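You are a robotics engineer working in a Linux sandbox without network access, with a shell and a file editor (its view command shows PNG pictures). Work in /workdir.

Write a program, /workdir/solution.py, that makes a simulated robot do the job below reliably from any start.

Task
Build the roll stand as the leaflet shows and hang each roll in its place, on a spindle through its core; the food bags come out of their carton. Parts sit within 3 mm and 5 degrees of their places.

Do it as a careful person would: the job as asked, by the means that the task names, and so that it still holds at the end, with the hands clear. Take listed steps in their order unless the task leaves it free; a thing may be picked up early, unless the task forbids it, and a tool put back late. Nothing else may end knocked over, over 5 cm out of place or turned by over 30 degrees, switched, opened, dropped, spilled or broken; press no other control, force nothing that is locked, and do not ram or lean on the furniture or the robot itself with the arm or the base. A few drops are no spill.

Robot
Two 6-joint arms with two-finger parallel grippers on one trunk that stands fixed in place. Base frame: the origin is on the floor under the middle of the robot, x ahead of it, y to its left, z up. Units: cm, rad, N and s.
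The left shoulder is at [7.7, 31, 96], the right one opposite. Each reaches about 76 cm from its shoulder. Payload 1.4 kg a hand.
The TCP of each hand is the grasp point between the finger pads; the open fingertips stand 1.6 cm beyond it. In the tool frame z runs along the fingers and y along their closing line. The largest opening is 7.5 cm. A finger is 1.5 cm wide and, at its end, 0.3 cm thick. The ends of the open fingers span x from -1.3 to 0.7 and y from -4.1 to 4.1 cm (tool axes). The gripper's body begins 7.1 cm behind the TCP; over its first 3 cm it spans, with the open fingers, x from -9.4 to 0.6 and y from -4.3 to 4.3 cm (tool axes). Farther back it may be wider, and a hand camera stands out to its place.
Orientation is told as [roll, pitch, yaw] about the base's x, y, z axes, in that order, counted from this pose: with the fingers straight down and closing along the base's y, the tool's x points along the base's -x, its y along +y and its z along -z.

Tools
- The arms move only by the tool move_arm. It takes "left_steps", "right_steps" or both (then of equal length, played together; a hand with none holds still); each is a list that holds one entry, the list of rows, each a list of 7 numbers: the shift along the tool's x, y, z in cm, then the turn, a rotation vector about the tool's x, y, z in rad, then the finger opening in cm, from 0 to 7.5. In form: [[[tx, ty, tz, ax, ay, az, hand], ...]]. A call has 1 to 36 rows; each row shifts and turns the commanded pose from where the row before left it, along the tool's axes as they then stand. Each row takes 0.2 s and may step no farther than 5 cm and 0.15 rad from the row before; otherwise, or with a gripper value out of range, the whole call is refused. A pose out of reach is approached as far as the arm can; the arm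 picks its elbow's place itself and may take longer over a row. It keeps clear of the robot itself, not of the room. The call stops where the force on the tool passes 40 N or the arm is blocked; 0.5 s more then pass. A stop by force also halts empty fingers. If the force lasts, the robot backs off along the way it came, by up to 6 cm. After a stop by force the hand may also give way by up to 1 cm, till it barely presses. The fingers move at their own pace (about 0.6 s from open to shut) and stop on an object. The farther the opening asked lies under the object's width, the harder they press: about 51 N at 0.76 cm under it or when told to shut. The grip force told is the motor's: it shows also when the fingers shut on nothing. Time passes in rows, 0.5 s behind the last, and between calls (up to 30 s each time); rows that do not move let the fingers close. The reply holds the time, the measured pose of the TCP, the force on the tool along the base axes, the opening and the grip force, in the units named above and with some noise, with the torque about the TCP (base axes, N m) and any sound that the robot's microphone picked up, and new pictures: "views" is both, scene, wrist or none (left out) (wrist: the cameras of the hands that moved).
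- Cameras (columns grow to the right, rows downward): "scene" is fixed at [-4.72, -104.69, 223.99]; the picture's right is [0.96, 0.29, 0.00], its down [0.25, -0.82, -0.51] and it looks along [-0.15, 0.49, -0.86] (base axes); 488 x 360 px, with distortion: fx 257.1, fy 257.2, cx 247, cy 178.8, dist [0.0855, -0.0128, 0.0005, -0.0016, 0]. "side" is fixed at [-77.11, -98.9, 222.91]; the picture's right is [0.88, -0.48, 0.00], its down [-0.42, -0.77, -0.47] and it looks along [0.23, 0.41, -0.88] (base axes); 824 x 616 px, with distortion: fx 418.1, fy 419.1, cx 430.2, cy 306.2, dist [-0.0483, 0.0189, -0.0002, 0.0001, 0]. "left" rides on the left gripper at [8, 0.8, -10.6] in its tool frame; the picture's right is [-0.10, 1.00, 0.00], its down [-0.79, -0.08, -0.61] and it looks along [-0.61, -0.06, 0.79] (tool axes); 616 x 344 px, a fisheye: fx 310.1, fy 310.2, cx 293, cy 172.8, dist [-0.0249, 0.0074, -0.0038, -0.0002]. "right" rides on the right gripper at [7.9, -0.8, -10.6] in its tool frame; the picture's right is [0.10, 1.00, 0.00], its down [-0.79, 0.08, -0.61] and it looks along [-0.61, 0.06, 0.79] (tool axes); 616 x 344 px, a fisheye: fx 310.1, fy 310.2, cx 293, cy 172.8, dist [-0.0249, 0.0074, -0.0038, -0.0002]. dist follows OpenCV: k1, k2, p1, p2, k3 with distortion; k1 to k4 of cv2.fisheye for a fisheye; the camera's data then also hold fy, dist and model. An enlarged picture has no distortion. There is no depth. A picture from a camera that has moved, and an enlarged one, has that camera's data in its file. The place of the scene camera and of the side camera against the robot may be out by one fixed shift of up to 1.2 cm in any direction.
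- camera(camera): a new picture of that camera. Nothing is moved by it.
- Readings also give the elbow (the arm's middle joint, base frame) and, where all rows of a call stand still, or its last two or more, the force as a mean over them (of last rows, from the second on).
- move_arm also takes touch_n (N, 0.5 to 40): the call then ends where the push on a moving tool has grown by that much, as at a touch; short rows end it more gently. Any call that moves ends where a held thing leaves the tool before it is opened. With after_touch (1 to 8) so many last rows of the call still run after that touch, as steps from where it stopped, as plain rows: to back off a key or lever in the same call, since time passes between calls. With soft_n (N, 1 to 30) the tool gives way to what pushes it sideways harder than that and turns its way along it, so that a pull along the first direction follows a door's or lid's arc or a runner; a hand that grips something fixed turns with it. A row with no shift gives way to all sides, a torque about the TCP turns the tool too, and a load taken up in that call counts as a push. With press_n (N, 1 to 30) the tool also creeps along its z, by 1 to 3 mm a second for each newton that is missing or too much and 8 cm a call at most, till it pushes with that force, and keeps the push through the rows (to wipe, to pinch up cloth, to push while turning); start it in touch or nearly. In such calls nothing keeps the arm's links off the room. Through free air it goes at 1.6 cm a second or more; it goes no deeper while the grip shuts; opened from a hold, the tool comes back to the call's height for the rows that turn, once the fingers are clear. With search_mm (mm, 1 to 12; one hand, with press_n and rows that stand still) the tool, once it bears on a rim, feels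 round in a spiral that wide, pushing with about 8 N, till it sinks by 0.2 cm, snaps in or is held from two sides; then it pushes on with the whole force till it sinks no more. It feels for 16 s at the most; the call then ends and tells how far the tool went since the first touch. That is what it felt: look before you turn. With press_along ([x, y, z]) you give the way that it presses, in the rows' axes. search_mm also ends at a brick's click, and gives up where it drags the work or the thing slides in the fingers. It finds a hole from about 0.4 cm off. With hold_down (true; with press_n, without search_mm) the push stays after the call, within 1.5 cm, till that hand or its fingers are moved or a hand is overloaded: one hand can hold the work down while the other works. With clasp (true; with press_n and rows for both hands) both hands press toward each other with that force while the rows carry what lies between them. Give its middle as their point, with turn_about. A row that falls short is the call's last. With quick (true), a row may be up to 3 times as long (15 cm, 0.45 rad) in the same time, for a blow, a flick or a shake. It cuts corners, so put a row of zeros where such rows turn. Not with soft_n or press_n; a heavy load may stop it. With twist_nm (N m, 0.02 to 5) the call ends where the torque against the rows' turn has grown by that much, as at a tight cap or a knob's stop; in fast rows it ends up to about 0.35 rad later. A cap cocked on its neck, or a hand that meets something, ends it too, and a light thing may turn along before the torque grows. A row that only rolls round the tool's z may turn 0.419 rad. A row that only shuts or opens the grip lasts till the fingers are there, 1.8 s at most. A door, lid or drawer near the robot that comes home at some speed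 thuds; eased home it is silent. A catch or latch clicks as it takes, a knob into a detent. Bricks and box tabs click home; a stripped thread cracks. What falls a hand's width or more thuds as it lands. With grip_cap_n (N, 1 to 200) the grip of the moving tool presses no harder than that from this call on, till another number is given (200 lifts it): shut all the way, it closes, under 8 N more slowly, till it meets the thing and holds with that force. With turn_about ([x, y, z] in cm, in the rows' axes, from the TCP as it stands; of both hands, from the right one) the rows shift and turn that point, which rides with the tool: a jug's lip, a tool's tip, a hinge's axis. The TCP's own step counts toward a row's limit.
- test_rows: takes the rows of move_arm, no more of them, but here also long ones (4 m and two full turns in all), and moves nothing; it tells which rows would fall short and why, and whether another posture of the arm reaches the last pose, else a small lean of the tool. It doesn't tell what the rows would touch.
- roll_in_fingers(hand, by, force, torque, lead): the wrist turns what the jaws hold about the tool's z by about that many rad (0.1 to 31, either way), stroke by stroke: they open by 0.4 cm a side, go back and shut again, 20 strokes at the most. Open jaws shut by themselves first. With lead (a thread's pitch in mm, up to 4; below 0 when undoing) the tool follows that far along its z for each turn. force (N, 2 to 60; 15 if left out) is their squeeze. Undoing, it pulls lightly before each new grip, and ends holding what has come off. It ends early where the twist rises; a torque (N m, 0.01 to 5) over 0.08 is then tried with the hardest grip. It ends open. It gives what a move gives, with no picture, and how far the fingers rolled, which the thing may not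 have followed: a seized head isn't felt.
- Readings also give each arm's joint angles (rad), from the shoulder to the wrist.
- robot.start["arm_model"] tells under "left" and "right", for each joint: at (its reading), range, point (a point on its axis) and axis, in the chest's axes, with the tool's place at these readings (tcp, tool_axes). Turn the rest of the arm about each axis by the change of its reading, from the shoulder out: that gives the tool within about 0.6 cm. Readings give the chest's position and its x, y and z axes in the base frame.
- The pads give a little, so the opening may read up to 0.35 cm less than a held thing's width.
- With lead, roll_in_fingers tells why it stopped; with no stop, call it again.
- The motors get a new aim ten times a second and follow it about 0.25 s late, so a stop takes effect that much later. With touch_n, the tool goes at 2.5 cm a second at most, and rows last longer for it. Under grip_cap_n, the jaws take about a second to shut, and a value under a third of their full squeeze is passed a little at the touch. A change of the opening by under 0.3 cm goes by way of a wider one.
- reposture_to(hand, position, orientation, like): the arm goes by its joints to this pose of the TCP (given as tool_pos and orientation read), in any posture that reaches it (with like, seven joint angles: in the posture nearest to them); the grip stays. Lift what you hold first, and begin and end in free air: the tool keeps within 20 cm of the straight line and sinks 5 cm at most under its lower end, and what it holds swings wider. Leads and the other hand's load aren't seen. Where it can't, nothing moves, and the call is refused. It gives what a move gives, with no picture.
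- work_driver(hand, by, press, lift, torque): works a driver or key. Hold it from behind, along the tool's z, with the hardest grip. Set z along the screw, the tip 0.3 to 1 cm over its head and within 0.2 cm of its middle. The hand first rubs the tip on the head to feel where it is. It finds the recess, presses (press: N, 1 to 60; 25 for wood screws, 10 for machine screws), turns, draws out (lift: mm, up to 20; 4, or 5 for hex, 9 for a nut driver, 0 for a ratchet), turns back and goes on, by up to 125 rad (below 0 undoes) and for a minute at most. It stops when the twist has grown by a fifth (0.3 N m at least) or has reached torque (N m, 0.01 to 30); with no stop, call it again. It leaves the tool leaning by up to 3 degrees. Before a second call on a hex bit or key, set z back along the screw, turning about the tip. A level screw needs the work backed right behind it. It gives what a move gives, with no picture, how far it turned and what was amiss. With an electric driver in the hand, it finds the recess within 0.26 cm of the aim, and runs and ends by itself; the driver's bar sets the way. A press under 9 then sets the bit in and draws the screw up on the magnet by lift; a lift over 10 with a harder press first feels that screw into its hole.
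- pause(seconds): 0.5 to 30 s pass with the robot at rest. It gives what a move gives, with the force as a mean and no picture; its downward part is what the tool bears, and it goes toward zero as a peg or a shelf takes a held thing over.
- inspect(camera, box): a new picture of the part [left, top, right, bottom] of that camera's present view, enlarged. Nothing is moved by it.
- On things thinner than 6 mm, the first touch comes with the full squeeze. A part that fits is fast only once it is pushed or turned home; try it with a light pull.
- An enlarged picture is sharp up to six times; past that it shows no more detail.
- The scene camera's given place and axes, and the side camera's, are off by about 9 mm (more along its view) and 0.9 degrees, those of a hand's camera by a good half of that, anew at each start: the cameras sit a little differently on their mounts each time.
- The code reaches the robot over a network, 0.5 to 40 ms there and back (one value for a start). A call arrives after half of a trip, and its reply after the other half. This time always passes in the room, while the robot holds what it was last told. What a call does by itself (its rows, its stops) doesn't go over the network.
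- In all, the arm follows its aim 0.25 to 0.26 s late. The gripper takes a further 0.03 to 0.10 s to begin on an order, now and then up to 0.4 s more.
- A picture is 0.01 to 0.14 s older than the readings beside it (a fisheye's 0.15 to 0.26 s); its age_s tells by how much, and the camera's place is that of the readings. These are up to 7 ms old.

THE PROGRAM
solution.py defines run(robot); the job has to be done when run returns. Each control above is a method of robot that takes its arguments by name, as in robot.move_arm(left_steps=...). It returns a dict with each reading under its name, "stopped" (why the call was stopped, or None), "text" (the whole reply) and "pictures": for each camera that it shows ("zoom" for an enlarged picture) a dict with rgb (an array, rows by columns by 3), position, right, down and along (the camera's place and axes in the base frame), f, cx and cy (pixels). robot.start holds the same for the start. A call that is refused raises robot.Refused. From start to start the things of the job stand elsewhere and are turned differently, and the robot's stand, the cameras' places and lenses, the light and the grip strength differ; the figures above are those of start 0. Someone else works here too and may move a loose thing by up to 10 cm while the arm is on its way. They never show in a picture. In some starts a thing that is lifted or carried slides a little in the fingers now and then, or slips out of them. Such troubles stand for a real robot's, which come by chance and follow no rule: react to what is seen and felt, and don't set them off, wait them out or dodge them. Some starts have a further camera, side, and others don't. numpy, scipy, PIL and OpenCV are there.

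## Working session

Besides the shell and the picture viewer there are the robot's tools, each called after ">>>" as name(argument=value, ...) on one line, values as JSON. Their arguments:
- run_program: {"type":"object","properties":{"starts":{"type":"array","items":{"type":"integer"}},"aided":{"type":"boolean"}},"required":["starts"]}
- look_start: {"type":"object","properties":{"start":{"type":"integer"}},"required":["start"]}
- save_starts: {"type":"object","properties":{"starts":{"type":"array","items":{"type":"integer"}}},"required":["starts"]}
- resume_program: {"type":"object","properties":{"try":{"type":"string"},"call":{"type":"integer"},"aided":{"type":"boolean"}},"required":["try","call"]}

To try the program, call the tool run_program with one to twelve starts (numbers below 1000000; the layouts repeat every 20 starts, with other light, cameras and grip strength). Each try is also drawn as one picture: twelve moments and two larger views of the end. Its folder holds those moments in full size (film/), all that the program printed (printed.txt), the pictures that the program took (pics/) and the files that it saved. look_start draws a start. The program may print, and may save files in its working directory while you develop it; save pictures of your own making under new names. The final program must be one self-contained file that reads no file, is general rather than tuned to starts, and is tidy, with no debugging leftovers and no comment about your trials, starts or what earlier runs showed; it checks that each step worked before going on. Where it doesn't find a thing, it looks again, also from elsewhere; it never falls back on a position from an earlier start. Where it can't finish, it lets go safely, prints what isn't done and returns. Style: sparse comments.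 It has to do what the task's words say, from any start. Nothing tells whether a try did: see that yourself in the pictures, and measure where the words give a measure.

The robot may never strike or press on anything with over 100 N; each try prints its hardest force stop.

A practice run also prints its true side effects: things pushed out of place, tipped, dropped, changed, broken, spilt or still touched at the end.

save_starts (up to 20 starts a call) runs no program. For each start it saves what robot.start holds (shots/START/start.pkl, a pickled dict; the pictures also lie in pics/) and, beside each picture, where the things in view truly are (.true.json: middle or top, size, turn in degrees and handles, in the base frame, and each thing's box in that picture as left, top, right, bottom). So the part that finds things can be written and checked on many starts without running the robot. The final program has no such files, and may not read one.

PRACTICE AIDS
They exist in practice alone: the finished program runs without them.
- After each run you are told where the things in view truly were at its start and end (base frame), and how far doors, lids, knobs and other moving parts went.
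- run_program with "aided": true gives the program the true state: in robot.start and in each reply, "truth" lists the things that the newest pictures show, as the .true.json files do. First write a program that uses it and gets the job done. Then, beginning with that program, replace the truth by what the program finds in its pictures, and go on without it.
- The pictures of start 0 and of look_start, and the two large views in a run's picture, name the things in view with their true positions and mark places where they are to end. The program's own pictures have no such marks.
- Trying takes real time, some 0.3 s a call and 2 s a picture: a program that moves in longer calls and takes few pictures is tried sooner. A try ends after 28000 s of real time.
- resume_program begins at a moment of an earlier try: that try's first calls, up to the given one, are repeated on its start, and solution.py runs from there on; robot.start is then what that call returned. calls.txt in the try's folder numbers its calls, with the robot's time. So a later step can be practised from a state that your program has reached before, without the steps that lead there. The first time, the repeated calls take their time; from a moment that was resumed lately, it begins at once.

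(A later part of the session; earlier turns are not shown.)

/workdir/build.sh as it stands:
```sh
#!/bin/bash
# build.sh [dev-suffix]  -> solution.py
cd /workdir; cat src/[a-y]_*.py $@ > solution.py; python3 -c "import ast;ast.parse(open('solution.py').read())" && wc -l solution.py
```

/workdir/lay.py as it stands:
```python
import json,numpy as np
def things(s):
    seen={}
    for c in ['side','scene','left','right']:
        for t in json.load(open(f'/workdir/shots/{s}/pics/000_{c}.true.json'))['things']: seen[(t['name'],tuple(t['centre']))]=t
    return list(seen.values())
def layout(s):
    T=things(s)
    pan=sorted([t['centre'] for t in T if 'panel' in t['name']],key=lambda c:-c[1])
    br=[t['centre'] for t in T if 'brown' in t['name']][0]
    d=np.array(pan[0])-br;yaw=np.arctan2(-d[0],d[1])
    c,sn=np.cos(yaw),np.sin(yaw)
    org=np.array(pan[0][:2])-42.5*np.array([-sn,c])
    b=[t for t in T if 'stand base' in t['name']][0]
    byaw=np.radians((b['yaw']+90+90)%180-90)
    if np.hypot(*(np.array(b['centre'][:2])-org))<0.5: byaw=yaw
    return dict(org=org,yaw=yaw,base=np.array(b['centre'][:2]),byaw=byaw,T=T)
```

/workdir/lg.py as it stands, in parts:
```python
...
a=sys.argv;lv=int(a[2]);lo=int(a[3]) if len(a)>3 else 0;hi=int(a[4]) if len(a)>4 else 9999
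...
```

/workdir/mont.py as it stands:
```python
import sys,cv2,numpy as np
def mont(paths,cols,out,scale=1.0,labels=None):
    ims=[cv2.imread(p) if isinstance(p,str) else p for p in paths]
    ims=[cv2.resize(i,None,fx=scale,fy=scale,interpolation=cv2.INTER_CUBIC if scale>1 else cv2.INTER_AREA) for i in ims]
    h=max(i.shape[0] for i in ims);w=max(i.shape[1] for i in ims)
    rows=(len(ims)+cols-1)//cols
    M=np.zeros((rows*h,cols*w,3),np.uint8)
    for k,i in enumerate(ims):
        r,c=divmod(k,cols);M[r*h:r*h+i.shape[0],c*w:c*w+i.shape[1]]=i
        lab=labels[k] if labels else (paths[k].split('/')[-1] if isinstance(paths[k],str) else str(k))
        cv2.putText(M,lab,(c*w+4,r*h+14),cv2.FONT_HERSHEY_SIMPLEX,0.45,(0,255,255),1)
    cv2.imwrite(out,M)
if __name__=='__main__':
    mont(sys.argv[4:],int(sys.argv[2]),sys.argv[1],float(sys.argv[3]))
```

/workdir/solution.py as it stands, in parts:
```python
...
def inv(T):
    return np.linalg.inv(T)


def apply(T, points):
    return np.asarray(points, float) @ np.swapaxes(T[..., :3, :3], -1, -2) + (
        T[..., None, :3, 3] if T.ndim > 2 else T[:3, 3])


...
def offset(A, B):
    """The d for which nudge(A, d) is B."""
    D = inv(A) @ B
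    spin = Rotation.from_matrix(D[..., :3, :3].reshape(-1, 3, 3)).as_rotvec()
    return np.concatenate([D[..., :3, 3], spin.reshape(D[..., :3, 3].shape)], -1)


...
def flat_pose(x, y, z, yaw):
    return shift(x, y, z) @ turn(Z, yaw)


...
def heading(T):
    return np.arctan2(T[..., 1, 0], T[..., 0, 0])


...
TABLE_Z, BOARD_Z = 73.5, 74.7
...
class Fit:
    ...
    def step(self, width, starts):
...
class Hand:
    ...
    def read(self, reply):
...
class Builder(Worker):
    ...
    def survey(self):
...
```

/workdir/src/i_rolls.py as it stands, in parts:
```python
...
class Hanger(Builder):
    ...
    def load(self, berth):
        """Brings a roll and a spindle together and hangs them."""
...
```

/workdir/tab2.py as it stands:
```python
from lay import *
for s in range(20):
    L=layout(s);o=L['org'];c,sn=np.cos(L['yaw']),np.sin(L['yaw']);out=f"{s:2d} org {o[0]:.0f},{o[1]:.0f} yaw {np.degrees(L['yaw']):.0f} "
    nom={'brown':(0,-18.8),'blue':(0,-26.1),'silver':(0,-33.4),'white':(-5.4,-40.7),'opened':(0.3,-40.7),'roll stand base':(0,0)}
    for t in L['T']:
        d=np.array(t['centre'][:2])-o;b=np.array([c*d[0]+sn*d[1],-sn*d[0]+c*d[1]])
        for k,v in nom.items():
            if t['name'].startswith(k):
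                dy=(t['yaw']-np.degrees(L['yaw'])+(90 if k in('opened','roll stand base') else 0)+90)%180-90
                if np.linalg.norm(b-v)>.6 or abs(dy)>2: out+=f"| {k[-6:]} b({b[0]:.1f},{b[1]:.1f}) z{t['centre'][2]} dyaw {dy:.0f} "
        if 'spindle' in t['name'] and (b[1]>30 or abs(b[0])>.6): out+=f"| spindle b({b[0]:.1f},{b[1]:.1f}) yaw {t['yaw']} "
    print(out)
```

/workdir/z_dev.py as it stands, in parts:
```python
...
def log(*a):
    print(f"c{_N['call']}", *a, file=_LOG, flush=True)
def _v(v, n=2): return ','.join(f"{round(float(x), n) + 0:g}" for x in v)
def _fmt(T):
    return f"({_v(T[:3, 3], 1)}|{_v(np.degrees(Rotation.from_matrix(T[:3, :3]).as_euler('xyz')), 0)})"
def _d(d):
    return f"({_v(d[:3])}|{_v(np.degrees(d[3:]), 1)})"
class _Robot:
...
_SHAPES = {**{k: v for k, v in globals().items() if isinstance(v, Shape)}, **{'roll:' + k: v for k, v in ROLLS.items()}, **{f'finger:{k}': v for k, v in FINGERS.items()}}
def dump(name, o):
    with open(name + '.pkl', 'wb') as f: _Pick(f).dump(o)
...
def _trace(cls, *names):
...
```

```bash
cd /workdir && cat src/i_rolls.py src/j_run.py z_dev.py z_run.py t_job.py dry.sh
```

```text
# ---------------------------------------------------------------- the rolls

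SPINS = np.linspace(-1, 1, 21)
IN_CARTON = shift(-5.7, 0, 2.25)
DRAWN = shift(CARTON.low[0] - ROLL_HALF - 1.0, 0, 2.45)
SPINDLE_GRIPS = grips((-12.3, -6.1), (0.4, 1.15), LEANS[3:], (-0.6, -0.3, 0, 0.3, 0.6), best=(-12.3, 0.6), weights=(0.08, 1.5))
DRAW_GRIPS = grips((-8.2, -7.6), 0.3, LEANS, best=(-7.6, 0.5))
END_GRIP = grips(-12.3, 0.4, 0.7)[0][0]
IN_CORE = spread(0.6, 0.12, 0.06, 0, 0.1, 0.5)
IN_SLOTS = spread(0.4, 0.15, 0.3, 0, 1.0, 0.6)


class Berth:
    """Where a roll hangs on its spindle."""

    def __init__(self, name, x, seat):
        self.label, self.name = f"{name} roll", name
        self.places = shift(x, 0, FLOOR + seat + SPINDLE_R - CORE_PLAY) @ ACROSS
        self.depth = panel_top(x + 1) - seat
        self.part = None

    def spun(self):
        """The hanging roll's poses, turned about its axis."""
        return (self.places[:, None] @ turn(X, SPINS)).reshape(-1, 4, 4)


def forward(rod):
    """Turns a held rod's axes so that its x points away from the hand's camera and its z toward the hand."""
    tool = inv(rod.place)
    spin = turn(X, np.arctan2(tool[1, 2], -tool[2, 2]))
    change = spin @ turn(Z, np.pi * (tool[0, 0] > 0))
    rod.place, rod.doubt = rod.place @ change, carried(rod.doubt, change)


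class Hanger(Builder):
    """Threads the rolls on their spindles and hangs them."""

    def __init__(self, robot):
        super().__init__(robot)
        self.berths = [Berth(*item) for item in zip(ROLLS, SPINDLE_X[::-1], SPINDLE_SEATS[::-1])]
        self.axles = {}

    def rest(self, spindle, roll):
        """Lets the spindle lie on the bottom of the core. Returns how far it is off the roll's middle."""
        x = (inv(roll.pose) @ spindle.pose)[0, 3]
        spindle.put(upright_rod(roll.pose) @ shift(x, 0, -CORE_PLAY), roll)
        return x

    def show(self, hand, near):
        """Goes to a pose near this one at which each camera sees the other hand's load well."""
        other = self.other(hand)
        poses = along(RANDOM.uniform(-13, 13, (900, 3))) @ near
        q, room = hand.solve(poses)
        merit = -0.02 * apart(near, poses)
        for viewer, viewer_at, holder, holder_at in ((hand, poses, other, other.pose), (other, other.pose, hand, poses)):
            p = apply(inv(viewer_at @ viewer.camera.place) @ holder_at @ holder.held.place, holder.held.shape.skin[::5])
            free = in_sight(viewer.camera.pose, p.reshape(-1, 3), self.limbs(viewer)).reshape(p.shape[:2])
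            merit += np.log((viewer.lens.shows(p, 10) * free * np.minimum(1, 20 / np.linalg.norm(p, axis=2))).mean(1) + 0.03)
        order = np.argsort(-merit + 99 * (room < 0.05))[:80]
        self.go(hand, poses[order[np.argmax(self.gaps(hand, q[order]) > 3)]])

    def line_up(self, roll, grasp, start):
        """Holds the roll where the left hand, with this grip, can run a spindle into it from this far off.

        Returns the spindle's axes in the roll's, and how near to the middle the hands let it get.
        """
        axes, xs = turn(Z, np.pi) @ turn(X, np.linspace(-1.75, 1.75, 11)), np.arange(0, -8.5, -0.1)
        tools = (roll.pose @ axes[:, None] @ shift(xs) @ grasp).reshape(-1, 4, 4)
        fingers = finger_skin(4 * SPINDLE_R)
        free = clearance(apply(tools, fingers), [roll], far=1.0) > 0.2
        free &= clearance(apply(tools, np.vstack([fingers, PALM.skin])), self.right.body, far=2.5) > 2.1
        free = free.reshape(len(axes), -1)
        axes, stops = axes[free.any(1)], xs[free[free.any(1)].argmax(1)]
        axes, stops = np.tile(axes, (3, 1, 1)), np.maximum(np.r_[stops, stops - 0.4, stops - 2], xs[-1])
        ways = axes[:, None] @ shift(np.linspace(-start - 2, stops, 4).T) @ grasp
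        holds = np.tile(inv(roll.place), (len(ways), 1, 1, 1))
        found = len(ways) and self.meeting((self.right, holds), (self.left, ways), 0.8 * stops)
        if not found:
            raise Trouble(f"the hands find no place to thread the {roll.name} roll")
        pose, way = found
        if self.left.held:
            self.go(self.left, pose @ ways[way, 0])
        self.go(self.right, self.carrying(self.right, pose))
        return axes[way], stops[way]

    def run_in(self, roll, spindle, axis, stop):
        """Pushes the held spindle along the core up to the stop, and leaves it there."""
        hand = self.left
        end, rested = raised(roll.pose @ axis @ shift(stop), -0.2), self.right.pose
        while apart(spindle.pose, end, 0) > 1.5:
            share = min(1.0, 9.0 / apart(spindle.pose, end, 0))
            target = self.carrying(hand, nudge(end, (1 - share) * offset(end, spindle.pose) * np.eye(6)[0]))
            self.slide(hand, target, pace=0.9, free=False)
            if apart(hand.pose, target, 10) > 1.8 or apart(self.right.pose, rested, 10) > 1.4:
                self.slide(hand, self.carrying(hand, roll.pose @ axis @ shift(-27)), pace=1.0, free=False)
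                raise Trouble(f"the spindle does not run into the {roll.name} roll")
        self.slide(hand, self.carrying(hand, end), pace=0.4, free=False)
        self.let_go(hand, roll)
        spindle.doubt = IN_CORE
        return self.rest(spindle, roll)

    def thread(self, roll, spindle):
        left, start = self.left, ROLL_HALF + SPINDLE_HALF + 3.0
        forward(roll), forward(spindle)
        axis, stop = self.line_up(roll, inv(spindle.place), start)
        self.show(left, self.carrying(left, roll.pose @ axis @ shift(8 - start)))
        if not self.recheck(self.hands, {roll: in_fingers(roll), spindle: in_fingers(spindle)}):
            raise Trouble(f"the {roll.name} roll and its spindle do not show in the hands")
        self.go(left, self.carrying(left, roll.pose @ axis @ shift(-start)))
        for _ in range(3):
            self.settle(left, self.carrying(left, roll.pose @ axis @ shift(-start)), 0.25, 22)
            self.look(self.hands, {roll: roll.doubt, spindle: spindle.doubt + 0.1 * in_fingers(spindle)})
            if np.hypot(*apply(inv(roll.pose) @ spindle.pose, [SPINDLE_HALF, 0, 0])[1:]) < 0.35:
                break
        return self.run_in(roll, spindle, axis, stop)

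    def centre(self, roll, spindle):
        """Takes the spindle by the end that stands out, with a slimmer grip, and pushes it on."""
        axis, stop = self.line_up(roll, END_GRIP, abs(self.rest(spindle, roll)) + 3)
        x = self.rest(spindle, roll)
        spindle.put(along(-CORE_PLAY * Z) @ roll.pose @ shift(x) @ axis, roll)
        self.take(self.left, spindle, END_GRIP)
        return self.run_in(roll, spindle, axis, stop)

    def hang(self, hand, berth):
        roll, observer = hand.held, self.other(hand)
        spindle, = self.contents(roll)
        ease = self.ease(hand, roll, self.base.pose @ berth.spun(), inv(roll.place))
        side, spin = divmod(np.argmax(2 * ease - 0.5 * np.tile(abs(SPINS), 2)), len(SPINS))
        place, clear = berth.places[side], 2 * CORE_PLAY + berth.depth
        spindle.put(spindle.pose, hand)
        roll.place = roll.place @ turn(X, -SPINS[spin])
        spindle.put(spindle.pose, roll)

        def at(x, z):
            return self.carrying(hand, self.base.pose @ place @ shift(x, 0, z))

        self.go(hand, at(0, clear + 2.5))
        x, y, z = grid((10, 11.5, 13), (-1, 1), (1, 4))
        self.watch(observer, [apply(self.base.pose @ place, np.c_[s * x, y, z]) for s in (-1, 1)], span=(22, 36), steep=0.6,
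                   avoid=hand.ghost(at(0, 0)))
        self.rest(spindle, roll)
        doubts = {roll: in_fingers(roll), spindle: IN_CORE, self.base: NUDGED}
        self.align(hand, raised(place, clear + 1.2), 0.4, doubts)
        for _ in range(5):
            off = self.rest(spindle, roll)
            x = np.clip(-off, -0.45, 0.45)
            if offset(self.base.pose @ place, roll.pose)[2] > clear:
                self.settle(hand, at(x, clear + 0.6), 0.15, way=-0.5 * Z)
            else:
                self.settle(hand, at(x, 2 * CORE_PLAY + 0.4), 0.1, 3, way=-0.4 * Z)
            self.slide(hand, at(x, CORE_PLAY), pace=0.5, free=False)
            off += offset(self.base.pose @ place, roll.pose)[0]
            spindle.put(self.base.pose @ place @ shift(off, 0, CORE_PLAY), self.base)
            shown = self.recheck([hand, observer], {roll: 0.3 * in_fingers(roll), spindle: IN_SLOTS, self.base: 4 * SEEN})
            ends = apply(inv(self.base.pose @ place) @ spindle.pose, [(-GROOVE_Y, 0, 0), (GROOVE_Y, 0, 0)]) - (0, 0, CORE_PLAY)
            seated = shown and np.abs(ends[:, 1:]).max() < 0.55
            if seated and abs(ends[:, 0].mean()) < 0.14:
                break
            self.slide(hand, raised(hand.pose, CORE_PLAY + 0.5 if seated else clear + 0.5), pace=0.6, free=False)
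            if not seated:
                self.rest(spindle, roll)
                self.align(hand, raised(place, clear + 1.2), 0.3, doubts)
        else:
            self.rest(spindle, roll)
            self.slide(hand, raised(hand.pose, clear + 1))
            raise Trouble(f"the spindle of the {berth.label} does not settle in its slots")
        self.settle(hand, at(0, 0.4), 0.08, 2, way=-0.4 * Z)
        self.slide(hand, at(0, 0.05), pace=0.3, free=False)
        self.let_go(hand, self.base)
        roll.place = place @ shift(offset(place, roll.place)[0])
        spindle.place = place @ shift(offset(place, spindle.place)[0], 0, CORE_PLAY)
        berth.part, self.axles[berth], roll.doubt, spindle.doubt = roll, spindle, None, None

    def draw_grip(self, roll, goals):
        """The merit of the best grip for drawing the roll out of its carton, and that grip."""
        if self.way_out(roll.holder, roll.holder.pose[None])[0] < 0.4:
            return NO_WAY
        return self.choose(self.right, roll, DRAW_GRIPS, [roll.pose[None], (roll.holder.pose @ DRAWN)[None], *goals])

    def obstacles(self, part):
        return [other for other in self.around(part) if other.name not in ("board", "table")]

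    def way_out(self, carton, poses):
        """With the carton at each of these poses, how far the roll stays from other things as it comes out."""
        skin = apply(np.array([DRAWN, raised(DRAWN, 4)]), ROLLS["white"].skin).reshape(-1, 3)
        return clearance(apply(poses, skin), self.obstacles(carton), far=1.5)

    def carton_place(self, carton, roll, goals):
        """A free place near by at which the roll can be drawn out, and a grip to move the carton there."""
        x, y, yaw = RANDOM.uniform((-6, -42, -0.8), (9, -24, 2.0), (4000, 3)).T
        here, places = carton.place, flat_pose(x, y, 0, yaw)
        places = places[clearance(apply(self.board.pose @ places, carton.shape.skin), self.obstacles(carton), far=1.0) > 0.9]
        places = places[self.way_out(carton, self.board.pose @ places) > 0.8]
        ease = self.ease(self.right, roll, (self.board.pose @ places @ DRAWN)[:, None], DRAW_GRIPS[0][::7]).max(1)
        ways = [(-np.inf, None, None)]
        for place in places[np.argsort(apart(here, places, 10) - 60 * ease)][:60:3]:
            carton.place = place
            merit = self.draw_grip(roll, goals)[0]
            carton.place = here
            stages = [carton.pose[None], (self.board.pose @ place)[None]]
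            moving, grasp = self.choose(self.right, carton, usual_grips(carton), stages)
            ways.append((min(merit, moving) - 0.02 * apart(here, place, 10), place, grasp))
        return best_of(ways)[1:]

    def move_carton(self, carton, place, grasp):
        if grasp is None:
            raise Trouble("the carton cannot be moved")
        self.take(self.right, carton, grasp)
        self.lift(self.right)
        self.put_down(self.right, self.board.pose @ place)

    def unpack(self, roll, goals):
        """Draws the roll out of its carton, which is first set where there is room for that."""
        hand, carton = self.right, roll.holder
        if self.draw_grip(roll, goals)[0] < 0.6:
            self.move_carton(carton, *self.carton_place(carton, roll, goals))
        merit, grasp = self.draw_grip(roll, goals)
        if np.isinf(merit):
            raise Trouble("the food bags cannot be reached in their carton")
        self.take(hand, roll, grasp)
        for _ in range(3):
            self.slide(hand, self.carrying(hand, raised(roll.pose, 0.2)), self.carrying(hand, carton.pose @ DRAWN), pace=0.8)
            self.watch(self.left, ends_of(carton), span=(26, 45))
            if not self.recheck(self.hands, {carton: FOUND}):
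                raise Trouble("the carton has gone along with the food bags")
            if offset(carton.pose @ DRAWN, roll.pose)[0] < 0.7:
                return self.lift(hand)
        raise Trouble("the food bags do not come out of their carton")

    def load(self, berth):
        """Brings a roll and a spindle together and hangs them."""
        roll, = self.named(berth.name)
        goals = [self.base.pose @ berth.spun()]
        if roll.holder in self.named("carton"):
            self.unpack(roll, goals)
        if not self.contents(roll):
            free = [self.left.held] if self.left.held in self.named("spindle") else [
                spindle for spindle in self.named("spindle") if spindle.holder is self.board]
            _, steps, spindle = best_of([(*self.plan(spindle, SPINDLE_GRIPS, [], [self.left]), spindle) for spindle in free])
            errands = [(roll, self.plan(roll, usual_grips(roll), goals, [self.right])[1]), (spindle, steps)]
            for part, steps in sorted(errands, key=lambda errand: -len(errand[1] or ())):
                self.fetch(part, steps)
            self.thread(roll, spindle)
        hand = self.fetch(roll, self.plan(roll, usual_grips(roll), goals, [self.right])[1])
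        spindle, = self.contents(roll)
        if abs(self.rest(spindle, roll)) > 0.9:
            self.centre(roll, spindle)
        self.hang(hand, berth)


# ---------------------------------------------------------------- the whole job

class Job(Hanger):
    def survey(self):
        self.find_board()
        self.place_trunk()
        for guess in laid_out(self.board):
            self.find(guess.name, guess.shape, [guess.place])
        (self.base,), (carton,) = self.named("base"), self.named("carton")
        if not -0.75 * np.pi < heading(self.base.pose) <= 0.25 * np.pi:
            self.base.place = self.base.place @ turn(Z, np.pi)
        self.carton_home = carton.place
        white = self.find("white", ROLLS["white"], [carton.place @ IN_CARTON])
        if apart(white.place, carton.place @ IN_CARTON, 5) < 3:
            white.holder, white.place = carton, shift(offset(carton.place @ IN_CARTON, white.place)[0]) @ IN_CARTON

    def step(self):
        """Does the next thing that is to be done; tells whether there was one."""
        for seat, relay in (self.grooves, (self.grooves[1], None), self.notches, (self.notches[1], None)):
            if not seat.part:
                self.fill(seat, relay)
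                return True
        for berth in self.berths:
            if not berth.part:
                self.load(berth)
                return True
        carton, = self.named("carton")
        if apart(carton.place, self.carton_home, 8) > 3:
            stages = [carton.pose[None], (self.board.pose @ self.carton_home)[None]]
            self.move_carton(carton, self.carton_home, self.choose(self.right, carton, usual_grips(carton), stages)[1])
            return True
        return False


# ================================================================ development only
import pickle, time, traceback, os
np.set_printoptions(precision=2, suppress=True, linewidth=200)
import warnings; warnings.filterwarnings('ignore')
_T0 = time.time(); _LOG = open("log.txt", "w"); _N = dict(call=0, look=0, t=0.0); _TRUTH = {}
def log(*a):
    print(f"c{_N['call']}", *a, file=_LOG, flush=True)
def _v(v, n=2): return ','.join(f"{round(float(x), n) + 0:g}" for x in v)
def _fmt(T):
    return f"({_v(T[:3, 3], 1)}|{_v(np.degrees(Rotation.from_matrix(T[:3, :3]).as_euler('xyz')), 0)})"
def _d(d):
    return f"({_v(d[:3])}|{_v(np.degrees(d[3:]), 1)})"
class _Robot:
    def __init__(self, robot): self._r = robot; self.start = robot.start; self.Refused = robot.Refused
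    def __getattr__(self, name):
        def f(**kw):
            r = getattr(self._r, name)(**kw); _N['call'] += 1; _N['t'] = r.get('t', _N['t'])
            if 'truth' in r:
                tr = r['truth']; _TRUTH['now'] = tr['things'] if isinstance(tr, dict) else tr
            for k, p in r.get('pictures', {}).items(): _N['pic_' + k] = p
            odd = [l for l in r['text'].split('\n') if not l.startswith(('left_', 'right_', 't:', 'chest', 'left joints', 'right joints')) and l.strip()]
            if name == 'move_arm' and (r['stopped'] or (odd and not r.get('pictures'))): log('   reply', r['stopped'], odd)
            return r
        return f
def _overlay(view, parts, wanted):
    m = outline(view, parts, wanted); im = cv2.resize((255 * np.clip(view.rgb[..., ::-1] / 255, 0, 1) ** 0.7).astype(np.uint8), None, fx=1.5, fy=1.5, interpolation=cv2.INTER_CUBIC)
    if len(m['uv']):
        pl, me = edges_near(view, m, 4, 3); hit = ((np.abs(pl) < 1.3) & (me > 0.06)).any(1)
        for uv, h in zip(m['uv'], hit):
            cv2.circle(im, tuple(((uv + .5) * 24 - 8).astype(int)), 13, (0, 255, 0) if h else (0, 0, 255), -1, cv2.LINE_AA, 4)
    return im
class _Pick(pickle.Pickler):
    def persistent_id(self, o):
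        if isinstance(o, _Robot): return 'robot'
        if isinstance(o, Shape):
            for k, v in _SHAPES.items():
                if v is o: return k
        if isinstance(o, type) and o.__name__ in globals() and globals()[o.__name__] is o and o.__module__ == Part.__module__: return 'class:' + o.__name__
    def reducer_override(self, o):
        if isinstance(o, View): return _blank, (View,), {k: (v.astype(np.uint8) if k == 'rgb' else v) for k, v in {**o.__dict__, 'rgb': o.rgb.clip(0, 255).round()}.items() if k not in ('colours', 'akin')}
        return NotImplemented
_blank = object.__new__
_SHAPES = {**{k: v for k, v in globals().items() if isinstance(v, Shape)}, **{'roll:' + k: v for k, v in ROLLS.items()}, **{f'finger:{k}': v for k, v in FINGERS.items()}}
def dump(name, o):
    with open(name + '.pkl', 'wb') as f: _Pick(f).dump(o)
_fit_init = Fit.__init__
def _fit(self, views, parts, wanted, doubts, *a, **k):
    t = time.time(); _N['look'] += 1; n = _N['look']
    if KEEP: dump(f"fit{n:03d}", dict(views=views, parts=parts, wanted=wanted, doubts=doubts))
    _fit_init(self, views, parts, wanted, doubts, *a, **k)
    log(f" fit{n} {time.time() - t:.1f}s", *[f"{c}:{s:.2f}" for c, s in (self.support(wanted, v) for v in views)])
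    for m, o in zip(self.movers, self.origins):
        ps = [p for p in wanted if p.rides(m)] if isinstance(m, Part) else []
        sup = ' '.join(f"{c}:{s:.2f}" for c, s in (self.support(ps), self.support(ps, across=True))) if ps else ''
        minor = isinstance(m, Part) and m.doubt is not None and np.allclose(doubts[m], loosened(m, m.doubt))
        log(f"    {'~' if minor else '*'}{m.name} {_d(offset(o, m.place))} sd {_d(np.sqrt(np.diag(self.doubt(m))))} {sup}")
    cv2.imwrite(f"fit{n:03d}.jpg", np.vstack([cv2.resize(i, (924, i.shape[0] * 924 // i.shape[1])) for i in (_overlay(v, parts, wanted) for v in views)]), [cv2.IMWRITE_JPEG_QUALITY, 85])
Fit.__init__ = _fit
KEEP = True
def _trace(cls, *names):
    for name in names:
        def wrap_(f, name=name):
            def g(self, *a, **k):
                def show(x): return x.name if hasattr(x, 'name') else _fmt(x) if isinstance(x, np.ndarray) and x.shape == (4, 4) else f"{x:.2f}" if isinstance(x, float) else x if isinstance(x, (str, int, bool)) else '.'
                log(name, *map(show, a), {kk: show(v) for kk, v in k.items()} or '')
                try: r = f(self, *a, **k)
                except Trouble as e:
                    log('  !!', name, e); raise
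                if name in ('settle', 'slide', 'go'):
                    h = a[0]; tg = [x for x in a[1:] if isinstance(x, np.ndarray)][-1]
                    log('    ->', r or '', 'off', _d(offset(tg, h.pose) @ block_diag(tg[:3, :3].T, tg[:3, :3].T)), 'F', _v(h.force, 0), 'w', h.width)
                elif name == 'jaws': log('    -> w', a[0].width)
                elif isinstance(r, (float, bool, str)): log('    ->', r)
                return r
            return g
        if hasattr(cls, name): setattr(cls, name, wrap_(getattr(cls, name)))
_trace(Builder,'go','park','calibrate','find_board','watch','slide','settle','jaws','find','scan','try_place','close_on','take','let_go','insert','align','drag','fill','recheck')
_lg=Builder.let_go
def _l(self,hand,part,*a,**k):
    log('RELEASE',part.name,_fmt(inv(self.base.pose)@part.pose),_d(offset(np.eye(4),inv(self.base.pose)@part.pose)),'F',_v(hand.force,0));_lg(self,hand,part,*a,**k)
Builder.let_go=_l
KEEP=False
def run(robot):
    c=Builder(_Robot(robot))
    try:
        c.survey()
        for t in c.things[8:]: log(t.name,_fmt(t.place))
        c.build()
    except Exception as e: log(traceback.format_exc());print(repr(e))
    dump('cell',dict(cell=c))
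    print([s.label for s in c.seats if s.part],_N['call'],_N['t'],round(time.time()-_T0))
"""dry run: ideal robot, no vision"""
from t_reach import *
import traceback
class Dry(Job):
    quiet=True
    def send(s,hand,poses,**k):
        hand.command=poses[-1];s.rows+=len(poses);s.calls+=1
        hand.reading=poses[-1];hand.q=hand.chain.solve(hand.reading)[0]
        hand.width=max(hand.opening,s.gw.get(hand,0)) if hand.opening>0 or hand.held else s.want
        if hand.held: hand.width=hand.girth
        for f,side in zip(hand.fingers,(-1,1)): f.place=shift(y=side*hand.width/2)
        hand.place=hand.pose_at(hand.q);hand.arm=hand.arm_at(hand.q);hand.drag*=0
    def follow(s,hand,path,pace,free=True,**k):
        r=hand.rows(path,pace);r[-1]=hand.chain.pose(path[-1]);s.send(hand,r)
    def take(s,hand,part,grasp):
        s.want=float(girth(part,grasp));s.o.append(f"{hand.name[0].upper()}:{part.name[:2]}{gs2(grasp)}");super().take(hand,part,grasp)
    def recheck(s,*a): s.looks+=1;return True
    def look(s,*a,**k): s.looks+=1
    def enter(s,hand,seat,place,doubts):
        s.slide(hand,s.carrying(hand,s.base.pose@place));return True
    def run_in(s,*a):
        r=super().run_in(*a);s.o.append(f'off{r:.1f}');return r
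    def put_down(s,h,p): s.o.append(f"put{(inv(s.board.pose)@p)[:2,3].round()},{np.degrees(heading(p)):.0f}");super().put_down(h,p)
if __name__=='__main__':
  for n in map(int,sys.argv[1:]) if sys.argv[1:] else range(20):
    c=cell(n,Dry);c.o=[];c.gw={};c.rows=c.calls=c.looks=0;c.carton_home=c.named('carton')[0].place;t=time.time()
    try:
        for _ in range(14):
            if not c.step(): break
    except Exception as e: c.o.append('\n   !! '+repr(e)+' '+' '.join(f.name+':'+str(f.lineno) for f in traceback.extract_tb(e.__traceback__)[1:]))
    print(n,' '.join(c.o),f'| rows {c.rows} calls {c.calls} looks {c.looks} {time.time()-t:.0f}s',flush=True)
#!/bin/bash
a=("$@"); [ $# = 0 ] && a=($(seq 0 19)); n=$(( (${#a[@]}+1)/2 ))
(OMP_NUM_THREADS=1 python3 t_job.py ${a[@]:0:$n} > v/o1.txt 2>&1 & OMP_NUM_THREADS=1 python3 t_job.py ${a[@]:$n} > v/o2.txt 2>&1; wait); cat v/o1.txt v/o2.txt | sed 's/-0.0/0/g; s/l0\./l./g; s/ off0.0//g; s/ off0 / /g'
```

```bash
cd /workdir && cat t_reach.py lg.py dev.py && python3 tab2.py && ls runs | tail -5 && ls runs/020_start1 | head -20
```

```text
from dev import *
import sys
def cell(s,cls=None):
    r=R();r.start=pickle.load(open(f'shots/{s}/start.pkl','rb'));c=(cls or Worker)(r);L=layout(s)
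    c.board.place=flat_pose(*L['org'],BOARD_Z,L['yaw']);c.things=racked(c.board)
    by=L['byaw'];by=by-np.pi if by>np.pi/4 else by
    c.base=Part('base',BASE,None);c.base.put(flat_pose(*L['base'],BOARD_Z,by),c.board);c.things.append(c.base)
    carton=laid_out(c.board)[1];c.things.append(carton)
    for t in L['T']:
        n=t['name'];y=np.radians(t['yaw'])
        for k in ROLLS:
            if n.startswith(k) and not c.named(k):
                p=Part(k,ROLLS[k],None);p.put(flat_pose(*t['centre'],y),c.board);c.things.append(p)
                if k=='white' and np.linalg.norm(p.place[:2,3]-(-5.4,-40.7))<1.5: p.holder,p.place=carton,shift(-5.7,0,2.25)
        if 'spindle' in n and t['centre'][2]<75: c.named('spindle')[2].put(flat_pose(*t['centre'],y),c.board)
    if not c.named('white'): c.things.append(Part('white',ROLLS['white'],shift(-5.7,0,2.25),carton))
    return c
def gs2(g): return f"({-g[0,3]*np.sign(g[0,0]):.0f} l{np.arcsin(-g[0,2]*np.sign(g[0,0])):.1f}{"H" if abs(g[2,1])>0.9 else ""})"
def gs(g): 
    return f"({g[0,3]:.1f},{g[1,3]:.1f},{g[2,3]:.1f} l{np.arcsin(-g[0,2]*np.sign(g[0,0])):.1f}{'F' if g[0,0]>0 else ''})"
if __name__=='__main__':
  for s in map(int,sys.argv[1:]) if sys.argv[1:] else range(20):
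    c=cell(s,Builder);t=time.time();o=f"{s:2d} {c.base.pose[:2,3].round()} ";B=c.base.pose
    for seat,p in zip(c.grooves+c.notches[::-1],c.named('panel')+c.named('rail')):
        goal=[B@seat.places];m,g=c.choose(c.left,p,usual_grips(p),[p.pose[None]]+goal)
        o+=f" | {seat.label[:5]} {m:.1f}"
        if m<0.3:
            try:
                a,b,P=c.plan_hand_over(c.left,p,usual_grips(p),goal);o+=f" HO {gs(a)}{gs(b)} m{c.choose(c.right,p,(b[None],np.zeros(1)),goal)[0]:.1f} at {P[:3,3].round()}"
            except Trouble as e: o+=' '+str(e)
        p.put(B@seat.places[0],c.base)
    print(o,f'{time.time()-t:.0f}s',flush=True)
"""lg.py run_glob level [from_call [to_call]]: level 0 = steps, 1 = +fits/moves summary, 2 = +main movers, 3 = all"""
import sys,glob,re
a=sys.argv;lv=int(a[2]);lo=int(a[3]) if len(a)>3 else 0;hi=int(a[4]) if len(a)>4 else 9999
for f in sorted(glob.glob(f'runs/{a[1]}/log.txt')):
    print('==',f);out=[];c=0
    for l in open(f):
        l=l.rstrip();m=re.match(r'c(\d+) (.*)',l)
        if m: c=int(m[1]);t=m[2]
        else: t=l
        if not lo<=c<=hi: continue
        w=t.split()[0] if t.split() else ''
        k=3 if w.startswith('~') else 2 if w.startswith('*') or w in('settle','try_place','jaws') else 1 if re.match(r'fit\d',w) or w in('slide','go','watch','recheck','align','park','calibrate','close_on','let_go','scan') else None if w=='->' else 0
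        if not m and (l.startswith('  ') or l.startswith('Trace')): k=3 if 'line' not in l or ', in g' in l else 0
        if k is None:
            if last<=lv and out and not (lw=='settle'): out[-1]+=' '+t.strip()
            continue
        last,lw=k,w
        if k<=lv: out.append(f'{c} {t.strip()}'[:230])
    print('\n'.join(out))
"""offline helpers"""
import glob,pickle,json,time
for f in sorted(glob.glob('/workdir/src/[a-y]_*.py')): exec(compile(open(f).read(),f,'exec'))
from lay import layout
from mont import mont
np.set_printoptions(precision=2,suppress=True,linewidth=170)
def rpy(p,o):
    T=shift(*p);T[:3,:3]=Rotation.from_euler('xyz',o).as_matrix();return T@FINGERS_DOWN
class H:
    def __init__(s,pose,mount): s.place=pose;s.mount=mount
    @property
    def pose(s): return s.place
def hand_parts(h,w):
    return [Part('f',FINGERS[s],shift(0,s*w/2,0),h) for s in(-1,1)]+[Part('palm',PALM,np.eye(4),h)]
def truth_parts(s):
    L=layout(s);B=flat_pose(*L['org'],BOARD_Z,L['yaw'])
    P=[Part('board',BOARD,B),Part('rack',RACK,B),Part('leaflet',LEAFLET,B),Part('base',BASE,flat_pose(*L['base'],BOARD_Z,L['byaw']))]
    for t in L['T']:
        n=t['name'];c=t['centre'];y=np.radians(t['yaw'])
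        if abs(wrap(y-L['yaw']))<0.012:y=L['yaw']
        if 'panel' in n:P.append(Part('panel',PANEL,flat_pose(c[0],c[1],75,y)))
        if 'rail' in n:P.append(Part('rail',RAIL,flat_pose(c[0],c[1],75.5,y)))
        if 'spindle' in n:P.append(Part('spindle',SPINDLE,flat_pose(*c,y)))
        if 'carton' in n:P+= [Part('carton',CARTON,B@shift(0.3,-40.7,0)),Part('flap',FLAP,B@shift(0.3,-40.7,0))]
        for k in ROLLS:
            if n.startswith(k):P.append(Part(k,ROLLS[k],flat_pose(*c,y)))
    return P
def draw(view,parts,wanted=None,sc=2,gamma=0.7):
    m=outline(view,parts,wanted or parts);pl,me=edges_near(view,m,4,3)
    im=cv2.resize((255*(view.rgb[...,::-1]/255)**gamma).astype(np.uint8),None,fx=sc,fy=sc,interpolation=cv2.INTER_CUBIC)
    hit=((np.abs(pl)<1.3)&(me>0.06)).any(1)
    for uv,h,sd in zip(m['uv'],hit,m['sides']):
        cv2.circle(im,tuple(((uv+.5)*sc*16-8).astype(int)),14,((0,255,0) if sd[0]!=sd[1] else (255,200,0)) if h else (0,0,255),-1,cv2.LINE_AA,4)
    return im
PAL=np.array([(60,160,60),(60,200,240),(20,80,170),(240,140,40),(170,170,170),(0,0,0),(255,0,255)],np.float32)
def classes(view): return (view.colours@PAL[:6]).astype(np.uint8)
def bgr(view,g=0.7): return (255*(view.rgb[...,::-1]/255)**g).astype(np.uint8)
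class R: pass
_SH={**{k:v for k,v in list(globals().items()) if isinstance(v,Shape)},**{'roll:'+k:v for k,v in ROLLS.items()},**{f'finger:{k}':v for k,v in FINGERS.items()}}
class _Un(pickle.Unpickler):
    def persistent_load(s,k): return None if k=='robot' else globals()[k[6:]] if k.startswith('class:') else _SH.get(k)
def revive(v):
    rgb=v.rgb;cam,bl=v.camera,v.blockers;pic=dict(rgb=rgb,f=v.focal[0],fy=v.focal[1],cx=v.centre[0]+.5,cy=v.centre[1]+.5)
    if v.dist is not None: pic.update(dist=v.dist,model='fisheye')
    G=cv2.GaussianBlur;cv2.GaussianBlur=lambda a,*k:a
    try: v.__init__(pic,cam,np.ones(3,np.float32))
    finally: cv2.GaussianBlur=G
    v.blockers=bl
def load(p):
    d=_Un(open(p,'rb')).load()
    for v in d.get('views',[]): revive(v)
    return d
 0 org 56,0 yaw 0 
 1 org 43,6 yaw 3 | silver b(-4.7,-33.4) z76.5 dyaw -1 
 2 org 47,-8 yaw 3 | spindle b(1.0,50.6) yaw 2.0 
 3 org 52,2 yaw 2 
 4 org 43,-1 yaw 2 | white b(-9.0,-48.7) z75.5 dyaw -11 
 5 org 46,2 yaw -1 | d base b(-0.3,2.6) z76.1 dyaw -1 
 6 org 46,8 yaw 0 | white b(-11.0,-52.3) z75.5 dyaw -7 
 7 org 52,-14 yaw 1 | white b(-8.0,-50.3) z75.6 dyaw 1 
 8 org 48,-3 yaw -2 | white b(-2.4,-51.5) z75.6 dyaw -8 
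 9 org 35,11 yaw 0 | blue b(7.3,-25.9) z76.5 dyaw 1 
10 org 41,-13 yaw -0 | white b(-14.9,-39.5) z76.7 dyaw 88 | blue b(4.5,-26.5) z76.5 dyaw 10 
11 org 51,11 yaw -2 | white b(-4.8,-51.5) z75.5 dyaw -13 
12 org 46,12 yaw -2 | silver b(7.3,-33.8) z76.5 dyaw -0 
13 org 52,2 yaw 2 | white b(-8.1,-51.9) z75.5 dyaw -7 
14 org 47,-5 yaw -1 | d base b(-3.1,0.7) z76.1 dyaw -1 | silver b(-4.3,-33.3) z76.5 dyaw 1 
15 org 51,-7 yaw 3 | d base b(-3.6,0.9) z76.1 dyaw -89 | spindle b(7.9,51.8) yaw 165.0 
16 org 45,-2 yaw -0 | blue b(-2.9,-30.9) z76.5 dyaw -16 | silver b(-4.1,-51.6) z75.3 dyaw -10 
17 org 54,0 yaw -0 | white b(1.0,-47.9) z75.5 dyaw 5 | blue b(6.4,-26.4) z76.5 dyaw 0 | silver b(-6.5,-33.1) z76.5 dyaw 6 
18 org 51,3 yaw 3 
19 org 34,-5 yaw -0 | white b(-14.6,-41.3) z76.7 dyaw -86 | silver b(-0.6,-48.1) z75.3 dyaw -5 
018_start1
018_start3
019_start3
020_start1
020_start3
calls.txt
film
film.png
fit001.jpg
fit002.jpg
fit003.jpg
fit004.jpg
fit005.jpg
fit006.jpg
fit007.jpg
fit008.jpg
fit009.jpg
fit010.jpg
fit011.jpg
fit012.jpg
fit013.jpg
fit014.jpg
fit015.jpg
fit016.jpg
fit017.jpg
```

View /workdir/start0/pics/000_side.png

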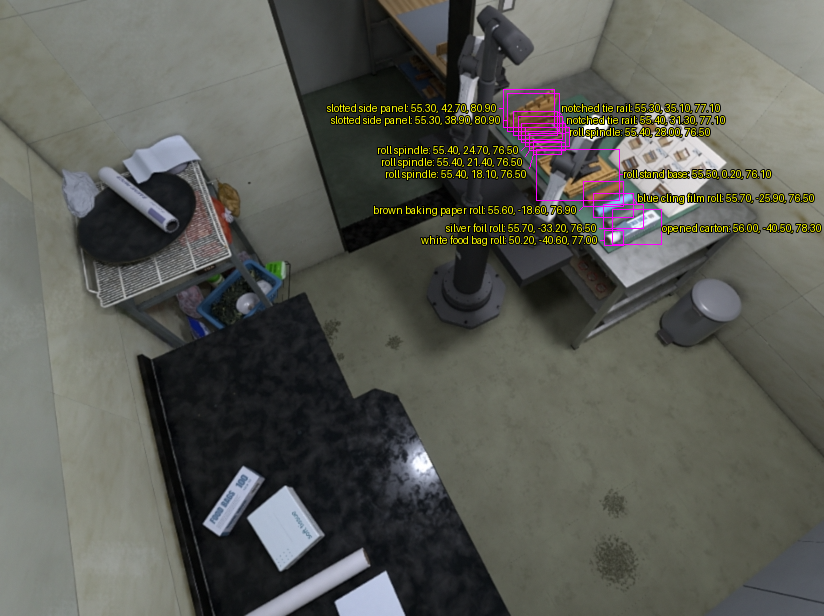

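```bash
cd /workdir && cat lay.py && ls shots/0 shots/0/pics && python3 -c "
import json;d=json.load(open('shots/0/pics/000_side.true.json'));print(json.dumps(d)[:2500])"; tail -20 runs/020_start1/printed.txt; tail -3 runs/020_start1/calls.txt | cut -c1-300
```

```text
import json,numpy as np
def things(s):
    seen={}
    for c in ['side','scene','left','right']:
        for t in json.load(open(f'/workdir/shots/{s}/pics/000_{c}.true.json'))['things']: seen[(t['name'],tuple(t['centre']))]=t
    return list(seen.values())
def layout(s):
    T=things(s)
    pan=sorted([t['centre'] for t in T if 'panel' in t['name']],key=lambda c:-c[1])
    br=[t['centre'] for t in T if 'brown' in t['name']][0]
    d=np.array(pan[0])-br;yaw=np.arctan2(-d[0],d[1])
    c,sn=np.cos(yaw),np.sin(yaw)
    org=np.array(pan[0][:2])-42.5*np.array([-sn,c])
    b=[t for t in T if 'stand base' in t['name']][0]
    byaw=np.radians((b['yaw']+90+90)%180-90)
    if np.hypot(*(np.array(b['centre'][:2])-org))<0.5: byaw=yaw
    return dict(org=org,yaw=yaw,base=np.array(b['centre'][:2]),byaw=byaw,T=T)
shots/0:
pics
start.pkl

shots/0/pics:
000_left.json
000_left.png
000_left.true.json
000_right.json
000_right.png
000_right.true.json
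000_scene.json
000_scene.png
000_scene.true.json
000_side.json
000_side.png
000_side.true.json
{"time_s": 0.0, "things": [{"name": "roll stand base", "centre": [55.5, 0.2, 76.1], "size": [26.2, 29.6, 2.8], "yaw": -90.0, "tilt": 0, "foot_top_z": [74.7, 77.5], "box": [536, 149, 619, 200]}, {"name": "slotted side panel", "centre": [55.3, 42.7, 80.9], "size": [28.0, 1.0, 11.8], "yaw": 0.0, "tilt": 0, "foot_top_z": [75.0, 86.8], "box": [503, 89, 554, 127]}, {"name": "notched tie rail", "centre": [55.3, 35.1, 77.1], "size": [26.0, 0.8, 3.2], "yaw": 0.0, "tilt": 0, "foot_top_z": [75.5, 78.7], "box": [513, 111, 557, 135]}, {"name": "slotted side panel", "centre": [55.3, 38.9, 80.9], "size": [28.0, 1.0, 11.8], "yaw": 0.0, "tilt": 0, "foot_top_z": [75.0, 86.8], "box": [507, 93, 559, 131]}, {"name": "notched tie rail", "centre": [55.4, 31.3, 77.1], "size": [26.0, 0.8, 3.2], "yaw": 0.0, "tilt": 0, "foot_top_z": [75.5, 78.7], "box": [518, 116, 562, 139]}, {"name": "roll spindle", "centre": [55.4, 28.0, 76.5], "size": [26.2, 1.2, 1.2], "yaw": 0.0, "tilt": 9, "foot_top_z": [75.8, 77.2], "box": [521, 123, 565, 142]}, {"name": "white food bag roll", "centre": [50.2, -40.6, 77.0], "size": [20.0, 4.0, 4.0], "yaw": 0.0, "tilt": 0, "foot_top_z": [74.9, 79.0], "box": [604, 230, 623, 245]}, {"name": "roll spindle", "centre": [55.4, 24.7, 76.5], "size": [26.2, 1.2, 1.2], "yaw": 0.0, "tilt": 9, "foot_top_z": [75.8, 77.2], "box": [525, 127, 569, 146]}, {"name": "blue cling film roll", "centre": [55.7, -25.9, 76.5], "size": [20.0, 3.6, 3.6], "yaw": 0.0, "tilt": 0, "foot_top_z": [74.7, 78.3], "box": [593, 193, 633, 217]}, {"name": "roll spindle", "centre": [55.4, 21.4, 76.5], "size": [26.2, 1.2, 1.2], "yaw": 0.0, "tilt": 9, "foot_top_z": [75.8, 77.2], "box": [529, 133, 565, 150]}, {"name": "brown baking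 paper roll", "centre": [55.6, -18.6, 76.9], "size": [20.0, 4.3, 4.3], "yaw": 0.0, "tilt": 0, "foot_top_z": [74.7, 79.0], "box": [583, 181, 623, 206]}, {"name": "roll spindle", "centre": [55.4, 18.1, 76.5], "size": [26.2, 1.2, 1.2], "yaw": 0.0, "tilt": 9, "foot_top_z": [75.8, 77.2], "box": [533, 141, 561, 154]}, {"name": "silver foil roll", "centre": [55.7, -33.2, 76.5], "size": [20.0, 3.5, 3.5], "yaw": 0.0, "tilt": 0, "foot_top_z": [74.7, 78.2], "box": [603, 204, 643, 228]}, {"name": "opened carton", "centre": [56.0, -40.5, 78.3], "size": [5.4, 21.5, 7.2], "yaw": -90.0, "tilt": 0, "foot_top_z": [74.7, 81.9], "box": [612, 209, 661, 244]}]}
['right panel', 'left panel', 'front rail', 'rear rail'] 291 762.5 1083
289 757.4 s move_arm
290 760.0 s move_arm
291 762.5 s move_arm
```

```bash
cd /workdir && cat > z_run.py <<'EOF'
_trace(Job,'go','park','calibrate','find_board','watch','slide','settle','jaws','find','scan','try_place','take','let_go','insert','align','fill','recheck',
       'lift','put_down','show','line_up','run_in','thread','centre','hang','unpack','move_carton','load','recover','inspect_all','confirm','enter','set_aside')
_KEY=dict(base='stand base',panel='panel',rail='rail',spindle='spindle',carton='carton',silver='silver',brown='brown',blue='blue',white='white')
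def _true_board(T):
    pan=sorted([t['centre'] for t in T if 'panel' in t['name']],key=lambda c:-c[1]);br=[t['centre'] for t in T if 'brown' in t['name']]
    if len(pan)<2 or not br: return None
    d=np.array(pan[0])-br[0];yaw=np.arctan2(-d[0],d[1])
    return flat_pose(*(np.array(pan[0][:2])-42.5*np.array([-np.sin(yaw),np.cos(yaw)])),BOARD_Z,yaw)
def _truth(self,parts):
    B=_TRUTH.get('board')
    if B is None or 'now' not in _TRUTH: return
    for p in parts:
        mid=apply(inv(self.board.pose)@p.pose,(p.shape.low+p.shape.high)/2)
        c=[(apply(inv(B),t['centre']),t) for t in _TRUTH['now'] if _KEY.get(p.name,'?') in t['name']]
        if c:
            v,t=min(c,key=lambda a:np.linalg.norm(a[0]-mid))
            dy=(np.degrees(heading(inv(self.board.pose)@p.pose))-t['yaw']+np.degrees(heading(B))+45)%90-45
            log(f"    =TRUE {p.name} ({_v(v,1)}) tilt {t['tilt']} err ({_v(mid-v,1)}|{dy:.1f})")
_look=Job.look
def _l2(self,hands,loose=(),views=None):
    r=_look(self,hands,loose,views);_truth(self,list(dict(loose)));return r
Job.look=_l2
_lg=Job.let_go
def _l(self,hand,holder):
    part=hand.held
    log('RELEASE',part.name,_d(offset(np.eye(4),inv(holder.pose)@part.pose)),'F',_v(hand.force,0));_lg(self,hand,holder)
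Job.let_go=_l
KEEP=False
class _Un(pickle.Unpickler):
    def persistent_load(s,k): return None if k=='robot' else globals()[k[6:]] if k.startswith('class:') else _SHAPES.get(k)
RESUME=None
#RESUME#
def run(robot):
    r=_Robot(robot);fails=[]
    if RESUME:
        d=_Un(open(RESUME,'rb')).load();c=d['cell'];c.robot=r;c.recent=[];_TRUTH.update(d['truth']);_N.update(d['n'])
    else:
        if 'truth' in robot.start:
            tr=robot.start['truth'];_TRUTH['board']=_true_board(tr['things'] if isinstance(tr,dict) else tr)
        c=Job(r)
    try:
        if not RESUME:
            c.survey()
            for t in c.things[8:]: log(t.name,_fmt(t.place))
        while len(fails)<2:
            keep,c.recent=c.recent,[];dump(f"step{_N['call']:03d}",dict(cell=c,truth=_TRUTH,n=_N));c.recent=keep;log('STEP',f"t={_N['t']:.0f}")
            try:
                if not c.step(): break
            except Trouble as e:
                fails.append(e);log(traceback.format_exc());print(_N['call'],e)
    except Exception as e: log(traceback.format_exc());print(repr(e))
    c.recent=[];dump('cell',dict(cell=c))
    print(''.join('x' if s.part else '-' for s in c.seats+c.berths),_N['call'],_N['t'],round(time.time()-_T0))
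EOF
sed -i "s/k=3 if w.startswith('~') else 2 if w.startswith('\*')/k=3 if w.startswith('~') else 2 if w.startswith(('*','=TRUE'))/" lg.py && ./build.sh z_dev.py z_run.py && python3 -c "exec(open('solution.py').read())"
```

```text
2205 solution.py
```

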